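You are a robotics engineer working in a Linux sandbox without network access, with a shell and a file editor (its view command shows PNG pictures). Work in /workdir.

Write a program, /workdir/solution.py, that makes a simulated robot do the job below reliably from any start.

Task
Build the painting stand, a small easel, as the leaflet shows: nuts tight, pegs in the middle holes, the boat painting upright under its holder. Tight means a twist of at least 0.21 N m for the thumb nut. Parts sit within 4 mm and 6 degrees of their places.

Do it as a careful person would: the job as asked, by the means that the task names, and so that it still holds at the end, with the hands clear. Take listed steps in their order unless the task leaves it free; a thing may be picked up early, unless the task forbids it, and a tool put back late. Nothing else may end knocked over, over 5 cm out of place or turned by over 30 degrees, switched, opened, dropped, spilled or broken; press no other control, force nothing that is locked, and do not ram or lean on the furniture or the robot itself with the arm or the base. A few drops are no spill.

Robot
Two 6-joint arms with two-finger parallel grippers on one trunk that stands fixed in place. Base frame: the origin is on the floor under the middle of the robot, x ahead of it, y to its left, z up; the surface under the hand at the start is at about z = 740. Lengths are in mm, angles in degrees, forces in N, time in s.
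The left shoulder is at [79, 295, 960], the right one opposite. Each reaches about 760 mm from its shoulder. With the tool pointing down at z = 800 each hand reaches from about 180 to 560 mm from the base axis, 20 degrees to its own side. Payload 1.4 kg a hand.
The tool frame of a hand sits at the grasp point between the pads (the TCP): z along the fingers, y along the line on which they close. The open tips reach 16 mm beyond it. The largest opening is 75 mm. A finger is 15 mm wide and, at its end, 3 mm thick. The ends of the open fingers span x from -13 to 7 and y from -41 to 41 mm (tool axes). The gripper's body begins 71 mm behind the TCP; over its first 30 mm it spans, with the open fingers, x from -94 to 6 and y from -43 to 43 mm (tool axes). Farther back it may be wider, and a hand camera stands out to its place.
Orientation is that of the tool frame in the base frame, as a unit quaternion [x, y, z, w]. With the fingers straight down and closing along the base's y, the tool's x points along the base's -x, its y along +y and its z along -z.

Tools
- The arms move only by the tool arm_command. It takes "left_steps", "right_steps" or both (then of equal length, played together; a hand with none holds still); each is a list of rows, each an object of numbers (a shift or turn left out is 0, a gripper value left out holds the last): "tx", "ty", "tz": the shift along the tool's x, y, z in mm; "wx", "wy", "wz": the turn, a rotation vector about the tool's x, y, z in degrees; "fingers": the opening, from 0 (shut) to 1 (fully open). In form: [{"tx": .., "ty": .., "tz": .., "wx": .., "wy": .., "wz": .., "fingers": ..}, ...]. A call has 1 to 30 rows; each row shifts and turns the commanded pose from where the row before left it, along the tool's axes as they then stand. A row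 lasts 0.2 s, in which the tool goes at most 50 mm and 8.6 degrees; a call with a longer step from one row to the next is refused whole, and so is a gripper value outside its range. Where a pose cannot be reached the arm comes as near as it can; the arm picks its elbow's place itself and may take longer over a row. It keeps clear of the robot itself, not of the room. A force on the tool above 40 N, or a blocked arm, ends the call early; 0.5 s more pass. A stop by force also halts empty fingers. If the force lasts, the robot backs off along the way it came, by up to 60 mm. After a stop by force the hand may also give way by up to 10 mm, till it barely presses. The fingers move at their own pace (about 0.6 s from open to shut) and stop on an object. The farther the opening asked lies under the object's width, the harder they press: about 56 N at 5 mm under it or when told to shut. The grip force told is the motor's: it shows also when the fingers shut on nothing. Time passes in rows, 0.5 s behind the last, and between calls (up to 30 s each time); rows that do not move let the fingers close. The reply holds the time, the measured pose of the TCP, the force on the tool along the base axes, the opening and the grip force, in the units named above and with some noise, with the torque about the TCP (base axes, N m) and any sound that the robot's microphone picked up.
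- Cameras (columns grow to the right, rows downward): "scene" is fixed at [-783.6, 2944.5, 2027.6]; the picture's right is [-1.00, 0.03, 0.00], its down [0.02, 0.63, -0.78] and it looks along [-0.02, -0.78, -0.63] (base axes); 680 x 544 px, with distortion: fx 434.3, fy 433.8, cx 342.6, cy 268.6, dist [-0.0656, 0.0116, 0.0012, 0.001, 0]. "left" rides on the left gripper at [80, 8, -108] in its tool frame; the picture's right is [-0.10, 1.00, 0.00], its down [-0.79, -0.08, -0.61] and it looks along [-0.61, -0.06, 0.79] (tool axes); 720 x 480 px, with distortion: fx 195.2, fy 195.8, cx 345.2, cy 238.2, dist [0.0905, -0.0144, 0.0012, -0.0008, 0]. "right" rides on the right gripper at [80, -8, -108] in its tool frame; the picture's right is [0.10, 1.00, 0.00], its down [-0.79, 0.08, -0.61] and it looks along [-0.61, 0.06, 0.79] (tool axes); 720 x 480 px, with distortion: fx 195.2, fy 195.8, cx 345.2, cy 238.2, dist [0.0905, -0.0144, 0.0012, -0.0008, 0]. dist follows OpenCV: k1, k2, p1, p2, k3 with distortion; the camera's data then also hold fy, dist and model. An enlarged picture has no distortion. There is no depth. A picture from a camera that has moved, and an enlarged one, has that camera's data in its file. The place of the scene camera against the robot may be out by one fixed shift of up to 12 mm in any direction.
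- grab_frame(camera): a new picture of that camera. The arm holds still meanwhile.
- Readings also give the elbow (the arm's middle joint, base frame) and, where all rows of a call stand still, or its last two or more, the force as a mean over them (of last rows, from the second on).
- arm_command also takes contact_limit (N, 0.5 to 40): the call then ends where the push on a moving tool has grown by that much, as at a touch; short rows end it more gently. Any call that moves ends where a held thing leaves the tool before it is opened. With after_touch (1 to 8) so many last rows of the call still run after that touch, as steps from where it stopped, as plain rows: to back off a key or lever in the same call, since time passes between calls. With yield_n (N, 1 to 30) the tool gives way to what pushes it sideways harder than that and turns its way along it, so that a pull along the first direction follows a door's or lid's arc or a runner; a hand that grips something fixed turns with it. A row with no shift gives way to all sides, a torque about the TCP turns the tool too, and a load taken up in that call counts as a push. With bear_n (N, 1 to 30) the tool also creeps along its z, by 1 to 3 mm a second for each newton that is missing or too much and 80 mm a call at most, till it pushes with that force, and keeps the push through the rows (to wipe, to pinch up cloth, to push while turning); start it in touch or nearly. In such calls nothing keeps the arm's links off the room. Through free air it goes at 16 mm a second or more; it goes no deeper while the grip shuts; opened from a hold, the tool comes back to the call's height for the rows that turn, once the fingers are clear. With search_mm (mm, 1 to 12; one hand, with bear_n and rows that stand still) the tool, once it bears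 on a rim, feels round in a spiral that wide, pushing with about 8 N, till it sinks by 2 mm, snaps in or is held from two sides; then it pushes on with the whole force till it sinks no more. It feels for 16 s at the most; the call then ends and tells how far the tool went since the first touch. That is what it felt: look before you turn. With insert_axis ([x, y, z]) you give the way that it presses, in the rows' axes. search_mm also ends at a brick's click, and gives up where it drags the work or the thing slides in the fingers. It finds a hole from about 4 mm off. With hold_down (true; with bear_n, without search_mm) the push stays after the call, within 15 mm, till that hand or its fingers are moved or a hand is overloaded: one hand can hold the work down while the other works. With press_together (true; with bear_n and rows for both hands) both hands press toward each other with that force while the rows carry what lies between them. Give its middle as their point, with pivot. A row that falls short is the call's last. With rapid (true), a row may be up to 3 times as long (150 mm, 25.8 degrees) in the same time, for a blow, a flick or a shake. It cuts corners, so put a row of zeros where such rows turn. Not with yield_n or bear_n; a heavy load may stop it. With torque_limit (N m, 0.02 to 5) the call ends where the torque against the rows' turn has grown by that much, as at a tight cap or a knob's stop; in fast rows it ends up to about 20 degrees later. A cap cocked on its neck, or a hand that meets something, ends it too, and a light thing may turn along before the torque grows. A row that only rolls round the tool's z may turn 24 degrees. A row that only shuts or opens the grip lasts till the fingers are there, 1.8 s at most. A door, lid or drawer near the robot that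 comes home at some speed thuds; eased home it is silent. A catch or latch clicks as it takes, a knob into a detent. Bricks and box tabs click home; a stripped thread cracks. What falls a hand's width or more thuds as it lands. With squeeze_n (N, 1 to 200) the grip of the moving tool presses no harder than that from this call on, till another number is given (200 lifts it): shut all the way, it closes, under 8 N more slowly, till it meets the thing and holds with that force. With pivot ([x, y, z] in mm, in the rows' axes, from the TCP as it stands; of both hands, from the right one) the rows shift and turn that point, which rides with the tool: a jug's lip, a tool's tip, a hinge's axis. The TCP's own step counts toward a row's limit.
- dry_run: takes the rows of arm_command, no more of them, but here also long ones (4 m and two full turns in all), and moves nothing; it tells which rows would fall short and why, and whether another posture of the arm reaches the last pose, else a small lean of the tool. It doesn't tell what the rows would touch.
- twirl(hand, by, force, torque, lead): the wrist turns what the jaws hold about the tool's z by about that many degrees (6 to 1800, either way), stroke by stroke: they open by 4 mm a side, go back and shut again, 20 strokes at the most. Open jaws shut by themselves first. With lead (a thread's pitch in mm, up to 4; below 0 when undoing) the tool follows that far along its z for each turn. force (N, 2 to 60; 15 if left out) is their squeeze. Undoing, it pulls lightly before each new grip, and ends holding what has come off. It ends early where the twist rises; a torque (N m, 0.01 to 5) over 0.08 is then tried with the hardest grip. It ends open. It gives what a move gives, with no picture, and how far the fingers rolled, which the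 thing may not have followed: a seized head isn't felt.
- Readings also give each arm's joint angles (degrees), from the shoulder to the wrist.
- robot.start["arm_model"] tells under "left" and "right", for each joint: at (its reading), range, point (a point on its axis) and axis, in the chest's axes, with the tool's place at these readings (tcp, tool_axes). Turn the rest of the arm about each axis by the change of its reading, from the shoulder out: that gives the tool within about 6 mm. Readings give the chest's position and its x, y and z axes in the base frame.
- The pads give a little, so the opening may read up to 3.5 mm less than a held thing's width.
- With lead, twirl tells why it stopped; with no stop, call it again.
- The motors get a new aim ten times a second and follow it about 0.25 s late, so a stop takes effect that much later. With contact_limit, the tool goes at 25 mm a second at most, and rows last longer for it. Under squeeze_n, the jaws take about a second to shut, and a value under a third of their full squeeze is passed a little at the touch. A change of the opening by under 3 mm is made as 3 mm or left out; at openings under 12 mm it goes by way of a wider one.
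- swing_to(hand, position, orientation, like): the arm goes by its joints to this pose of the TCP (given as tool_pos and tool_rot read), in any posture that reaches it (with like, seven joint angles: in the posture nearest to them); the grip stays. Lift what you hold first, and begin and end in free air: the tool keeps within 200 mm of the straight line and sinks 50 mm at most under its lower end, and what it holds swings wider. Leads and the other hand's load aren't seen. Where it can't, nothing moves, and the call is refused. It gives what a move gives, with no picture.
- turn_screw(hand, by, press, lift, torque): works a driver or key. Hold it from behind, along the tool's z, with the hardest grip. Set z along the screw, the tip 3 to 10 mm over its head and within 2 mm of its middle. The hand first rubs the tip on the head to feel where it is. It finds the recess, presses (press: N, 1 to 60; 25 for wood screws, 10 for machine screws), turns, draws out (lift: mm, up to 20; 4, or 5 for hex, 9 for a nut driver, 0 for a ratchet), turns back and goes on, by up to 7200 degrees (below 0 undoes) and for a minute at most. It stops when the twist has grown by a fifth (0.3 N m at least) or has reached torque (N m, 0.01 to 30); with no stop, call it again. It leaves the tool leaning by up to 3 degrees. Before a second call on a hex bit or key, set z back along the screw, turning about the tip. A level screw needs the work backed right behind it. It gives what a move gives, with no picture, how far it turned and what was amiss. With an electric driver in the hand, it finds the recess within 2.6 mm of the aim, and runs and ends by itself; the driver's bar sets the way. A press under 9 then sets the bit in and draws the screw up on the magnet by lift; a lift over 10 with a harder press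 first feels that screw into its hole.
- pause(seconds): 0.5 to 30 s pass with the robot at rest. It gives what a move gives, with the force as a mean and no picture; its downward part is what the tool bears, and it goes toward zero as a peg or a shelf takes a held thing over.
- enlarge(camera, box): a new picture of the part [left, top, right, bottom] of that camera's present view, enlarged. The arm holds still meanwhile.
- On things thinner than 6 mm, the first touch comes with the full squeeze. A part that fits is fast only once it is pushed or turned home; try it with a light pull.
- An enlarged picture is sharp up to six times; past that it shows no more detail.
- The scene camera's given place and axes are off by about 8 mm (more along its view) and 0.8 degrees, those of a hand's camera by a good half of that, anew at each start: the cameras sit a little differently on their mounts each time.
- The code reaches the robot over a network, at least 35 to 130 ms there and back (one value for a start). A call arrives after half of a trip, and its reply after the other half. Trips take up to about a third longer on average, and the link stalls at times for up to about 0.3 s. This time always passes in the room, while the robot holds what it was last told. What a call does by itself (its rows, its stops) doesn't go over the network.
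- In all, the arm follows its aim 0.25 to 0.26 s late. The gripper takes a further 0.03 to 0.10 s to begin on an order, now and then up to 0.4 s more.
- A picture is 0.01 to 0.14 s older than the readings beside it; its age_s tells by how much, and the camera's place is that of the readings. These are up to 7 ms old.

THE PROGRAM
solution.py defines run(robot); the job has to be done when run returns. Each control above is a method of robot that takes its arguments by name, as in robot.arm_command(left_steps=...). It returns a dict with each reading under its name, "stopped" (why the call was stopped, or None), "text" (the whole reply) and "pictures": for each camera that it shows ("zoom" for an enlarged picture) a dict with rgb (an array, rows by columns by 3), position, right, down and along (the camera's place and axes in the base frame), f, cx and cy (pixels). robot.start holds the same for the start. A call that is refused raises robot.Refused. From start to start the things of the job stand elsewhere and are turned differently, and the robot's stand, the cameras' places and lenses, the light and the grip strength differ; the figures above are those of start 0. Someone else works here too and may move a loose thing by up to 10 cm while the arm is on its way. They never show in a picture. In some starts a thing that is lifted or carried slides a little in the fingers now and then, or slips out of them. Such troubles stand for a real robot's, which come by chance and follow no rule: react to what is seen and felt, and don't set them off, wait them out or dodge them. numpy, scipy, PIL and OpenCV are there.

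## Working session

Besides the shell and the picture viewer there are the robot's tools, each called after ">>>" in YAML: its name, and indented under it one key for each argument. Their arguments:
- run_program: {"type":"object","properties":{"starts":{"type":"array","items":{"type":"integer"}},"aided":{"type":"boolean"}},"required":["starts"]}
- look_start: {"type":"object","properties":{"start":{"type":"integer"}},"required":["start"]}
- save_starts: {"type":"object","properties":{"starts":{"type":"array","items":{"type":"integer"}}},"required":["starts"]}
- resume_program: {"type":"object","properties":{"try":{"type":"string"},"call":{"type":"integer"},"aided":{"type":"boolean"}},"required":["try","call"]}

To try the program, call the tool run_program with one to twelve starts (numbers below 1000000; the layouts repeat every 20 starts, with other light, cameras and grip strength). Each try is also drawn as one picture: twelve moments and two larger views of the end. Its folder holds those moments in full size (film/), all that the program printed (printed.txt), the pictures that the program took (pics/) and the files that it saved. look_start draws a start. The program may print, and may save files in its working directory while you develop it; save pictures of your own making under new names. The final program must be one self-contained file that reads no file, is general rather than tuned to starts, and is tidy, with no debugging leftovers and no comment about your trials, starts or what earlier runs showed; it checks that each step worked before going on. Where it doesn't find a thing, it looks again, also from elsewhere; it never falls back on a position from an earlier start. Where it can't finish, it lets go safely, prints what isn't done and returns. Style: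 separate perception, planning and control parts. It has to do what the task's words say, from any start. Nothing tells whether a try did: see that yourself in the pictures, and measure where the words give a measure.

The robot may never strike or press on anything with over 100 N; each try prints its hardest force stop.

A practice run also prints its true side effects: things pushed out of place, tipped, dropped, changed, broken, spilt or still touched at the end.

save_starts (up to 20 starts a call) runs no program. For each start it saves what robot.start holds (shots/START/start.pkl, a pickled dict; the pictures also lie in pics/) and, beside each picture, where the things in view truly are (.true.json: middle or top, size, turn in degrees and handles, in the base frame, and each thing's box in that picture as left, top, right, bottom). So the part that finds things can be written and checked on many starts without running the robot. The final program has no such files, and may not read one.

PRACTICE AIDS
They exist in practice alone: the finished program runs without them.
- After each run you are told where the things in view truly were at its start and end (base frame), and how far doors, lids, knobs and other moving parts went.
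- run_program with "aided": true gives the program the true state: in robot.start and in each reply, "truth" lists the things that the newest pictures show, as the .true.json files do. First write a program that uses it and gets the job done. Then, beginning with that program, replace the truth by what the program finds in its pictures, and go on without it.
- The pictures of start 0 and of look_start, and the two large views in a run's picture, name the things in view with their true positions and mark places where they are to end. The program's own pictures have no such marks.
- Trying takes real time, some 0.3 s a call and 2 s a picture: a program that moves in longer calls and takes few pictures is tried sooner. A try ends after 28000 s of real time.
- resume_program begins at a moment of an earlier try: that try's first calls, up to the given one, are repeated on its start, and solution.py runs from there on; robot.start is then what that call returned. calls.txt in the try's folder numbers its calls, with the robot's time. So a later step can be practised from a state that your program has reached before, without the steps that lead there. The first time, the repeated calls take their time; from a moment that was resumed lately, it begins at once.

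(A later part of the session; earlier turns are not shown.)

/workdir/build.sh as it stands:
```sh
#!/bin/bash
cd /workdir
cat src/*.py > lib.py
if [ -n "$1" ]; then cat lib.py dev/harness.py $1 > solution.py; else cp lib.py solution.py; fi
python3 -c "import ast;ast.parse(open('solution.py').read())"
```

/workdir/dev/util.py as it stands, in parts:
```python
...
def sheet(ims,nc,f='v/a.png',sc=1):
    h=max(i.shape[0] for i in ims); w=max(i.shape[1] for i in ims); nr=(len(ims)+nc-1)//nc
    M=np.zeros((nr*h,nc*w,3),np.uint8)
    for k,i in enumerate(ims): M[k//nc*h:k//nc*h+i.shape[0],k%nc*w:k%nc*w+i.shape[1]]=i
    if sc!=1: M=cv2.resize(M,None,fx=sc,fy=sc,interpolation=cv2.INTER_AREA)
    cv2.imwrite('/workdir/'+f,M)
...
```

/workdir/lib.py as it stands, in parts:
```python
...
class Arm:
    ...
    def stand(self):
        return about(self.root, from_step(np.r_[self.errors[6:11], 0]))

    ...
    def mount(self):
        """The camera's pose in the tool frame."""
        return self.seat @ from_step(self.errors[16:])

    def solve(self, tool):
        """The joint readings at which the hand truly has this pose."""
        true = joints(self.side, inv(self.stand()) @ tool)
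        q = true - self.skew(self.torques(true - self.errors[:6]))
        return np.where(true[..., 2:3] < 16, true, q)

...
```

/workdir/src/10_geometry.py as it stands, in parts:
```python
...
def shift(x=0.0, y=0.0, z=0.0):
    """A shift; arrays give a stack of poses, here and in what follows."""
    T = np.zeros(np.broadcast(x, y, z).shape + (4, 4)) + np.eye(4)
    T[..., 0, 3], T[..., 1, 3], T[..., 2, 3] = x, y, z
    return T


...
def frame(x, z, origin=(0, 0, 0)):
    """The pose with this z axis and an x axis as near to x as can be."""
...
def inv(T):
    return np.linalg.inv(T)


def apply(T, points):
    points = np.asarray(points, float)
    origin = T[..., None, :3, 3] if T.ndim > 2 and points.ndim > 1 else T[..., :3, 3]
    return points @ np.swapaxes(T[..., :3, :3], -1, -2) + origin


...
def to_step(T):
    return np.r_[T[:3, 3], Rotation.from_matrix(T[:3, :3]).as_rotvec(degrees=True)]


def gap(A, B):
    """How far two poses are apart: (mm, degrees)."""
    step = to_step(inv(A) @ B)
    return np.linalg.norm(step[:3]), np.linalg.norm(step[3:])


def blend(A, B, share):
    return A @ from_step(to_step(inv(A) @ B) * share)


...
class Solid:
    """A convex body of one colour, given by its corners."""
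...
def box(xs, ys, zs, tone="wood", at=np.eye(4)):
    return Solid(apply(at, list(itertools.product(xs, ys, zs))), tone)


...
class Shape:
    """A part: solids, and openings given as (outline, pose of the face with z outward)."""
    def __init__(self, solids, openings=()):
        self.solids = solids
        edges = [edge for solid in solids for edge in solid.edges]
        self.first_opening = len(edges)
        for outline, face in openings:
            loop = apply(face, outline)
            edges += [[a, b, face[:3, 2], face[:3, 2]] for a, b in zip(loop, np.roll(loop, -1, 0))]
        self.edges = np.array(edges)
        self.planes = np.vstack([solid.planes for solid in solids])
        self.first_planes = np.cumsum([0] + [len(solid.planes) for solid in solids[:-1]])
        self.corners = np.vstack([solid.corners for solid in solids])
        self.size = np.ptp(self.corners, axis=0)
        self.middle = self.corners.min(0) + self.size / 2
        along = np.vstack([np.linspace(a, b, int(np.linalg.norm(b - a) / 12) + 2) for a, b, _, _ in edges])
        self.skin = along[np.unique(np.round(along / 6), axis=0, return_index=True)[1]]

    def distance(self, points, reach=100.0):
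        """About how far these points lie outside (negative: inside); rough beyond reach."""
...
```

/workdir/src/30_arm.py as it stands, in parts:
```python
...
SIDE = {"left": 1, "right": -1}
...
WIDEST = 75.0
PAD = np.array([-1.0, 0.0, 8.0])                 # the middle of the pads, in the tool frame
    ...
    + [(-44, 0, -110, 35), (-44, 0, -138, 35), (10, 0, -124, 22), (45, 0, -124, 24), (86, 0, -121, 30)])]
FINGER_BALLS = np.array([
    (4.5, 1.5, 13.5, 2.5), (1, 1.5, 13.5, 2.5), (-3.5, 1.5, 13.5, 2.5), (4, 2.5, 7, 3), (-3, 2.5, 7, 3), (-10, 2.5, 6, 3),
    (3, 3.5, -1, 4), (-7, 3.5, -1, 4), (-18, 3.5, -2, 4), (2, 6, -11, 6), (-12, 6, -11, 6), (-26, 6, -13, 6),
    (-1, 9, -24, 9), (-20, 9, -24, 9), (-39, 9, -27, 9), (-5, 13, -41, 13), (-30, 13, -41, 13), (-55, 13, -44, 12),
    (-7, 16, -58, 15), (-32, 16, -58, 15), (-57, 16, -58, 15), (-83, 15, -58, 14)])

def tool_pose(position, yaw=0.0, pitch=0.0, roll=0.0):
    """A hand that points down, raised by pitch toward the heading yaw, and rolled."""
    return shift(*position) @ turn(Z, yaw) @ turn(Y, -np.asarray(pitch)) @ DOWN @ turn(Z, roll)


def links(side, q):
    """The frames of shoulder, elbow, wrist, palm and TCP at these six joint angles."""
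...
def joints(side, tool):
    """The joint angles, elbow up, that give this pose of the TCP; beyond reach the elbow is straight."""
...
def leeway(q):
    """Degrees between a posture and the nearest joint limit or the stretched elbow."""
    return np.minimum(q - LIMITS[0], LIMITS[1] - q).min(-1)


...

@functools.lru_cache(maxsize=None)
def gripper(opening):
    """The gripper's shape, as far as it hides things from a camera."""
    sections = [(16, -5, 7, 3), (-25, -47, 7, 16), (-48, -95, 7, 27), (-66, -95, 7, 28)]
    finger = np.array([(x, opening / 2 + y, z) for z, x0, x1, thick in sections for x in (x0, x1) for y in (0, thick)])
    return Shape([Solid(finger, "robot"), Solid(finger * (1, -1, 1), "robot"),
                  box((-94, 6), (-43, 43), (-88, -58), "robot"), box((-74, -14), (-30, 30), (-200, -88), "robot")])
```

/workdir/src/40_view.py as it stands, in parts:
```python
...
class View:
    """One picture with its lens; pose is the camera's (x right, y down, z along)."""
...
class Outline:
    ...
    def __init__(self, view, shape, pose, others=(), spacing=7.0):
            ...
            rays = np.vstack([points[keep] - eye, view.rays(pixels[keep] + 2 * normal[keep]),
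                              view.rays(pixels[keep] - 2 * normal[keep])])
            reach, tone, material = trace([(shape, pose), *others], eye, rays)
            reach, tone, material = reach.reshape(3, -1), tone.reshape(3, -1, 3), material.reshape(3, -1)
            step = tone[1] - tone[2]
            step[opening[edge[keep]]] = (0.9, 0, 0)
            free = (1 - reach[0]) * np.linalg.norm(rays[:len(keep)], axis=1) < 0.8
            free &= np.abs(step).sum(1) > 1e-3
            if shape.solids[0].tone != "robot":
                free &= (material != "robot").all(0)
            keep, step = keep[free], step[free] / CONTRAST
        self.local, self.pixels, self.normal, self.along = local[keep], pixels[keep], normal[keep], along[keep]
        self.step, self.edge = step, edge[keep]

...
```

View /workdir/v/a.png

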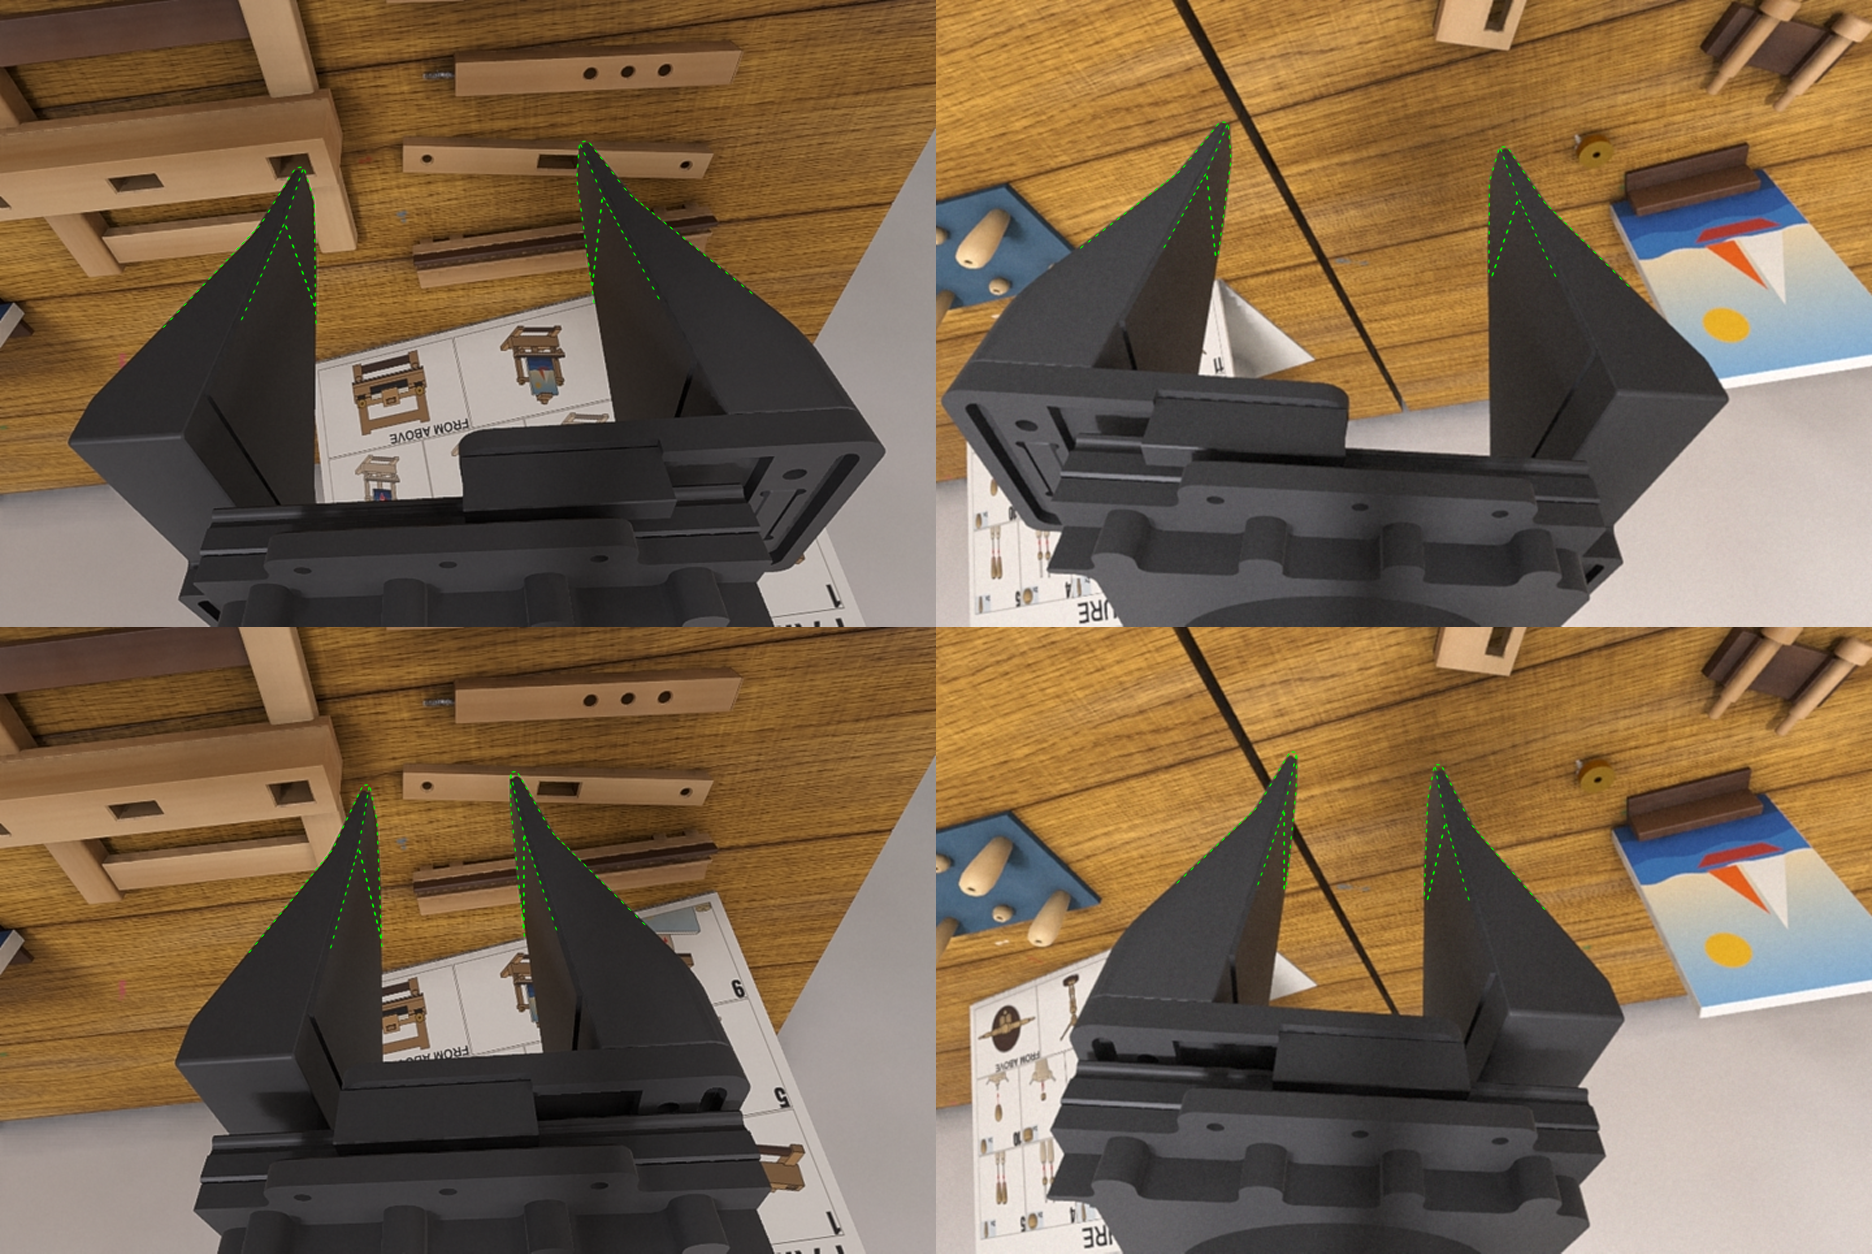

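```bash
cd /workdir && python3 - <<'E'
s=open('src/30_arm.py').read()
a=s.index('@functools')
s=s[:a]+'''@functools.lru_cache(maxsize=None)
def gripper(opening):
    """The shapes of the two fingers and of the gripper's body, in the tool frame."""
    sections = [(16, -5, 0, 2.1), (-9.5, -24.5, 0, 6), (-48, -75, 2.6, 21.2)]
    rims = [[(x, opening / 2 + y, z) for x in (back, 7) for y in (inner, outer)] for z, back, inner, outer in sections]
    fingers = [Solid(np.array(a + b) * (1, s, 1), "robot") for a, b in zip(rims, rims[1:]) for s in (-1, 1)]
    slides = [box((-95, 9), (s * opening / 2, s * (opening / 2 + 29)), (-66, -45), "robot") for s in (-1, 1)]
    return Shape(fingers), Shape([*slides, box((-94, 9), (-45, 45), (-88, -56), "robot"),
                                  box((-74, -14), (-30, 30), (-200, -88), "robot")])
'''
s=s.replace('''FINGER_BALLS = np.array([
    (4.5, 1.5, 13.5, 2.5), (1, 1.5, 13.5, 2.5), (-3.5, 1.5, 13.5, 2.5), (4, 2.5, 7, 3), (-3, 2.5, 7, 3), (-10, 2.5, 6, 3),
    (3, 3.5, -1, 4), (-7, 3.5, -1, 4), (-18, 3.5, -2, 4), (2, 6, -11, 6), (-12, 6, -11, 6), (-26, 6, -13, 6),
    (-1, 9, -24, 9), (-20, 9, -24, 9), (-39, 9, -27, 9), (-5, 13, -41, 13), (-30, 13, -41, 13), (-55, 13, -44, 12),
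    (-7, 16, -58, 15), (-32, 16, -58, 15), (-57, 16, -58, 15), (-83, 15, -58, 14)])''','''FINGER_BALLS = np.array([
    (5.5, 1.2, 14.5, 1.5), (1, 1.2, 14.5, 1.5), (-4, 1.2, 14.5, 1.5), (5, 2, 7, 2), (-3, 2, 7, 2), (-10, 2, 7, 2),
    (4, 2.5, -2, 3), (-7, 2.5, -2, 3), (-17, 2.5, -2, 3), (3, 4, -12, 4), (-11, 4, -12, 4), (-25, 4, -13, 4),
    (0, 7, -25, 7), (-20, 7, -25, 7), (-40, 7, -27, 7), (-4, 11, -41, 11), (-30, 11, -41, 11), (-57, 11, -43, 11),
    (-7, 15, -57, 15), (-32, 15, -57, 15), (-57, 15, -57, 15), (-83, 15, -58, 14)])''')
open('src/30_arm.py','w').write(s)
s=open('src/40_view.py').read()
s=s.replace('''            if shape.solids[0].tone != "robot":
                free &= (material != "robot").all(0)
''','''            hidden = material == "robot"
            free &= hidden[1] != hidden[2] if shape.solids[0].tone == "robot" else ~hidden.any(0)
''')
open('src/40_view.py','w').write(s)
s=open('src/10_geometry.py').read()
s=s.replace("        self.solids = solids\n","        self.solids, self.openings = solids, list(openings)\n")
s+='''
    def joined(self, other, pose):
        """This shape with another one fitted to it; openings that are filled drop out."""
        solids = self.solids + [Solid(apply(pose, solid.corners), solid.tone) for solid in other.solids]
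        openings = self.openings + [(outline, pose @ face) for outline, face in other.openings]
        whole = Shape(solids)
        return Shape(solids, [(outline, face) for outline, face in openings
                              if whole.distance(apply(face, [(0, 0, 2)]))[0] > 0])
'''
open('src/10_geometry.py','w').write(s)
E
cat > src/70_hand.py <<'E'


# =============================================================================
# Control: moving one hand
# =============================================================================

class Trouble(Exception):
    """A step cannot be finished as things stand."""


def read_pose(position, quaternion):
    pose = shift(*position)
    pose[:3, :3] = Rotation.from_quat(quaternion).as_matrix()
    return pose


def camera_pose(picture):
    return frame(picture["right"], picture["along"], picture["position"])


def eased(count):
    share = np.arange(1, count + 1) / count
    return share * share * (3 - 2 * share)


class Hand(Arm):
    """An arm that can be moved. q is the posture that it reads, aim the one that it was told."""

    LAG = 0.6                                     # degrees that friction leaves between the two

    def __init__(self, robot, name):
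        start = robot.start
        tool = read_pose(start[name + "_tool_pos"], start[name + "_tool_rot"])
        super().__init__(SIDE[name], inv(tool) @ camera_pose(start["pictures"][name]))
        self.robot, self.name = robot, name
        self.other = self.load = None
        self.read(start)
        self.aim, self.opening = self.q, self.width

    def read(self, reply):
        self.q = joints(self.side, read_pose(reply[self.name + "_tool_pos"], reply[self.name + "_tool_rot"]))
        self.width = reply[self.name + "_grip_width"]
        self.force = np.array(reply[self.name + "_wrist_force"])
        self.torque = np.array(reply[self.name + "_wrist_torque"])

    def rows(self, postures):
        poses = links(self.side, np.array([self.aim, *postures]))[-1]
        return [dict(zip(("tx", "ty", "tz", "wx", "wy", "wz"), to_step(step).tolist()))
                for step in inv(poses[:-1]) @ poses[1:]]

    def command(self, rows, **options):
        reply = self.robot.arm_command(**{self.name + "_steps": rows}, **options)
        self.read(reply)
        self.other.read(reply)
        return reply

    def play(self, postures, opening=None, **options):
        """Aim at these postures, one a row. Returns why that was stopped, or None."""
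        for first in range(0, len(postures), 30):
            part = postures[first:first + 30]
            rows = self.rows(part)
            if opening is not None:
                self.opening, rows[0]["fingers"] = opening, float(np.clip(opening / WIDEST, 0, 1))
            stopped = self.command(rows, **options)["stopped"]
            self.aim = self.q if stopped else part[-1]
            if stopped:
                return stopped
        return None

    def sweep(self, start, end):
        """The postures, one a row, of a smooth move by the joints."""
        poses = links(self.side, np.linspace(start, end, 9))[-1]
        rows = 8 * max(max(mm / 44, degrees / 7.8) for mm, degrees in map(gap, poses[:-1], poses[1:]))
        return start + np.outer(eased(math.ceil(1.5 * max(rows, np.abs(end - start).max() / 11)) + 1), end - start)

    def travel(self, path, opening=None):
        """Go through free air by these postures."""
        corners = [self.aim, *path]
        stopped = self.play(np.vstack([self.sweep(a, b) for a, b in zip(corners, corners[1:])]), opening)
        self.aim = self.q + np.clip(self.aim - self.q, -self.LAG, self.LAG)
        return stopped

    def line(self, tool, stride=12.0, **options):
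        """Go straight to a true pose, by at most stride mm a row."""
        start = self.tool()
        mm, degrees = gap(start, tool)
        count = math.ceil(1.5 * max(mm / stride, degrees / 6)) + (mm > 4)
        way = self.solve(np.array([blend(start, tool, share) for share in eased(max(count, 1))]))
        if leeway(way).min() < 0:
            raise Trouble(f"the {self.name} hand cannot reach there")
        return self.play(way + self.aim - self.q, **options)

    def settle(self, tool, point=PAD, within=0.4, tries=6):
        """Nudge the hand in free air till a point of it lies where this true pose has it."""
        for _ in range(tries):
            now = self.tool()
            if np.linalg.norm(apply(now, point) - apply(tool, point)) < within and gap(now, tool)[1] < 0.5:
                break
            self.line(tool)

    def grip(self, opening, **options):
        return self.play([self.aim] * 2, opening, **options)

    def picture(self, box):
        """An enlarged picture, placed by what is known of the arm's errors."""
        picture = self.robot.enlarge(camera=self.name, box=[float(edge) for edge in box])["pictures"]["zoom"]
        self.q = joints(self.side, camera_pose(picture) @ inv(self.seat))
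        return View(picture, self.tool() @ self.mount())
E
cat > dev/harness.py <<'E'
import pickle,time,os,glob,sys,traceback
np.set_printoptions(precision=2,suppress=True,linewidth=190)
E
cat > dev/t5.py <<'E'
def run(robot):
    H={n:Hand(robot,n) for n in SIDE}; H['left'].other=H['right']; H['right'].other=H['left']
    log=[]
    def go(h,T): 
        s=h.travel([joints(h.side,T)])
        if s: print(s)
    for h in H.values():
        log.append((h.name,'fingers',h.q,robot.enlarge(camera=h.name,box=[200.,170.,490.,330.])['pictures']['zoom'],h.width))
    order=sorted(H.values(),key=lambda h:-abs(h.tool()[1,3]))
    for h in order: go(h,tool_pose((270,h.side*400,1000),h.side*15,0))
    for h in H.values():
        s=h.side
        for P,yaw,pitch in (((270,400,1000),15,0),((420,380,1040),0,30),((400,130,1040),-15,28),((300,110,1000),-20,0)):
            go(h,tool_pose((P[0],s*P[1],P[2]),s*yaw,pitch))
            log.append((h.name,'survey',h.q,robot.enlarge(camera=h.name,box=[130.,0.,570.,290.])['pictures']['zoom'],h.width))
        go(h,tool_pose((270,h.side*400,1000),h.side*15,0))
    pickle.dump((log,{n:h.seat for n,h in H.items()}),open('log.pkl','wb'))
E
./build.sh dev/t5.py
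```

```text
(no output)
```

>>> run_program:
  starts: [20]

```text
start 20: the program ran to its end; ended at 28 s after 22 calls; force stops 0; side effects: none; picture: runs/011_start20/film.png
truly, at the start (base frame, mm): easel base middle [449.0, 26.0, 775.0], turned 176.0 degrees; easel upright middle [367.0, 372.0, 749.0], turned -14.0 degrees; ledge peg middle [440.0, -197.0, 758.0], turned -88.0 degrees; easel upright middle [450.0, 296.0, 749.0], turned 4.0 degrees; ledge peg middle [442.0, -258.0, 758.0], turned -88.0 degrees; easel mast middle [298.0, 349.0, 746.0], turned 0.0 degrees; cross rail middle [516.0, 345.0, 747.0], turned -83.0 degrees; canvas ledge middle [589.0, 315.0, 755.0], turned -88.0 degrees; canvas holder middle [311.0, -219.0, 751.0], turned -168.0 degrees; boat painting middle [652.0, -179.0, 836.0], turned -101.0 degrees; thumb nut middle [276.0, -151.0, 747.0], turned -84.0 degrees; thumb nut middle [670.0, -296.0, 747.0], turned -91.0 degrees; peg rest middle [437.0, -227.0, 749.0], turned -88.0 degrees
truly, at the end (base frame, mm): easel base middle [449.0, 26.0, 775.0], turned 176.0 degrees; easel upright middle [367.0, 372.0, 749.0], turned -14.0 degrees; ledge peg middle [440.0, -197.0, 758.0], turned -88.0 degrees; easel upright middle [450.0, 296.0, 749.0], turned 4.0 degrees; ledge peg middle [442.0, -258.0, 758.0], turned -88.0 degrees; easel mast middle [298.0, 349.0, 746.0], turned 0.0 degrees; cross rail middle [516.0, 345.0, 747.0], turned -83.0 degrees; canvas ledge middle [589.0, 315.0, 755.0], turned -88.0 degrees; canvas holder middle [311.0, -219.0, 751.0], turned -168.0 degrees; boat painting middle [652.0, -179.0, 836.0], turned -101.0 degrees; thumb nut middle [276.0, -151.0, 747.0], turned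 -84.0 degrees; thumb nut middle [670.0, -296.0, 747.0], turned -91.0 degrees; peg rest middle [437.0, -227.0, 749.0], turned -88.0 degrees
```

```bash
cd /workdir && python3 - <<'E'
import sys; sys.path.insert(0,'dev')
from util import *
log,_=pickle.load(open('runs/011_start20/log.pkl','rb'))
sheet([np.ascontiguousarray(l[3]['rgb'][::-1,::-1,::-1]) for l in log[2:]],4,sc=.66)
E
```

```text
(no output)
```

View /workdir/v/a.png

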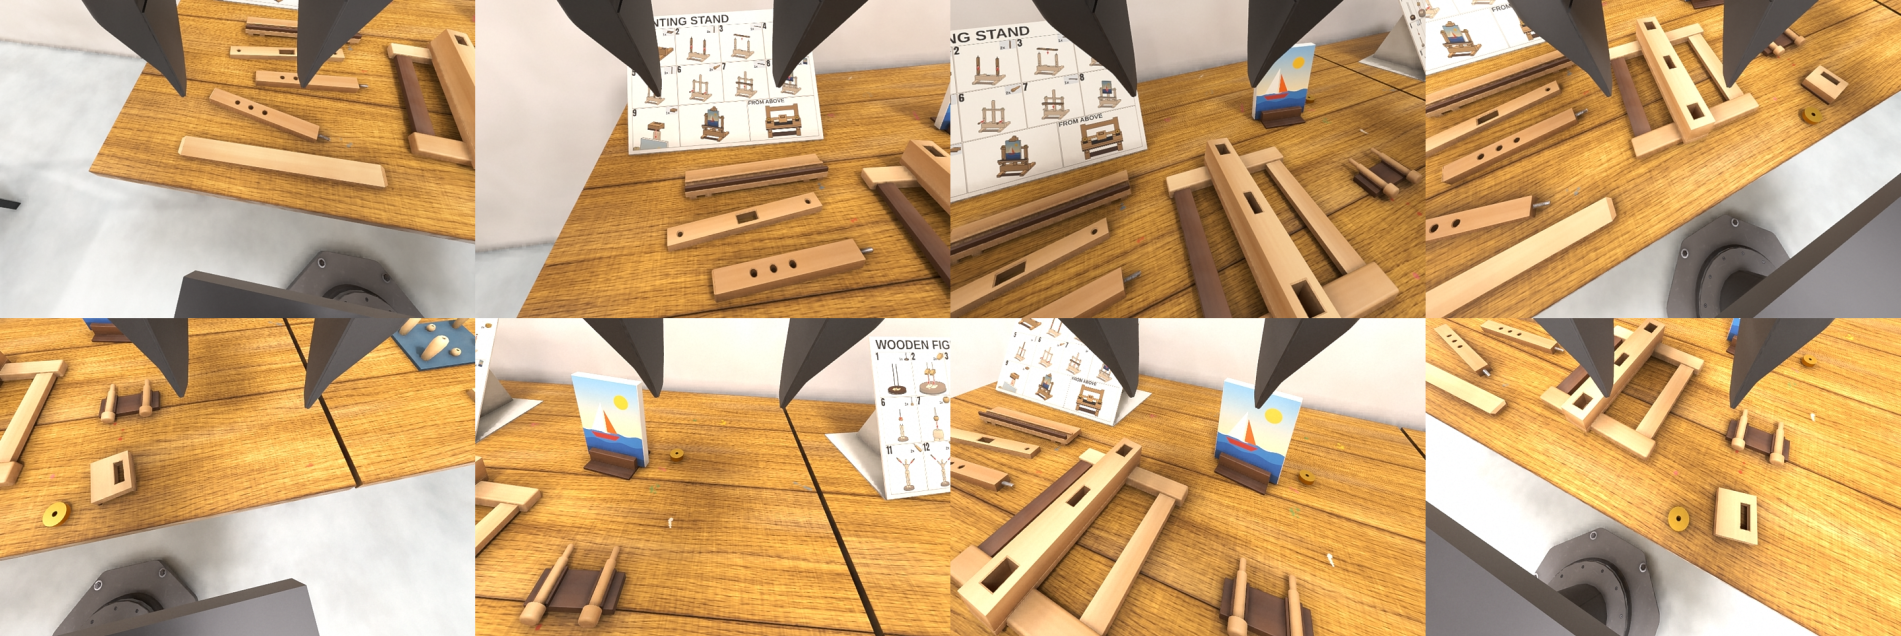

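```bash
cd /workdir && sed -i 's/(((270,400,1000),15,0),((420,380,1040),0,30),((400,130,1040),-15,28),((300,110,1000),-20,0))/(((280,370,1010),8,8),((420,380,1050),0,27),((400,130,1050),-12,25),((290,110,1015),-22,14))/' dev/t5.py && ./build.sh dev/t5.py
```

```text
(no output)
```

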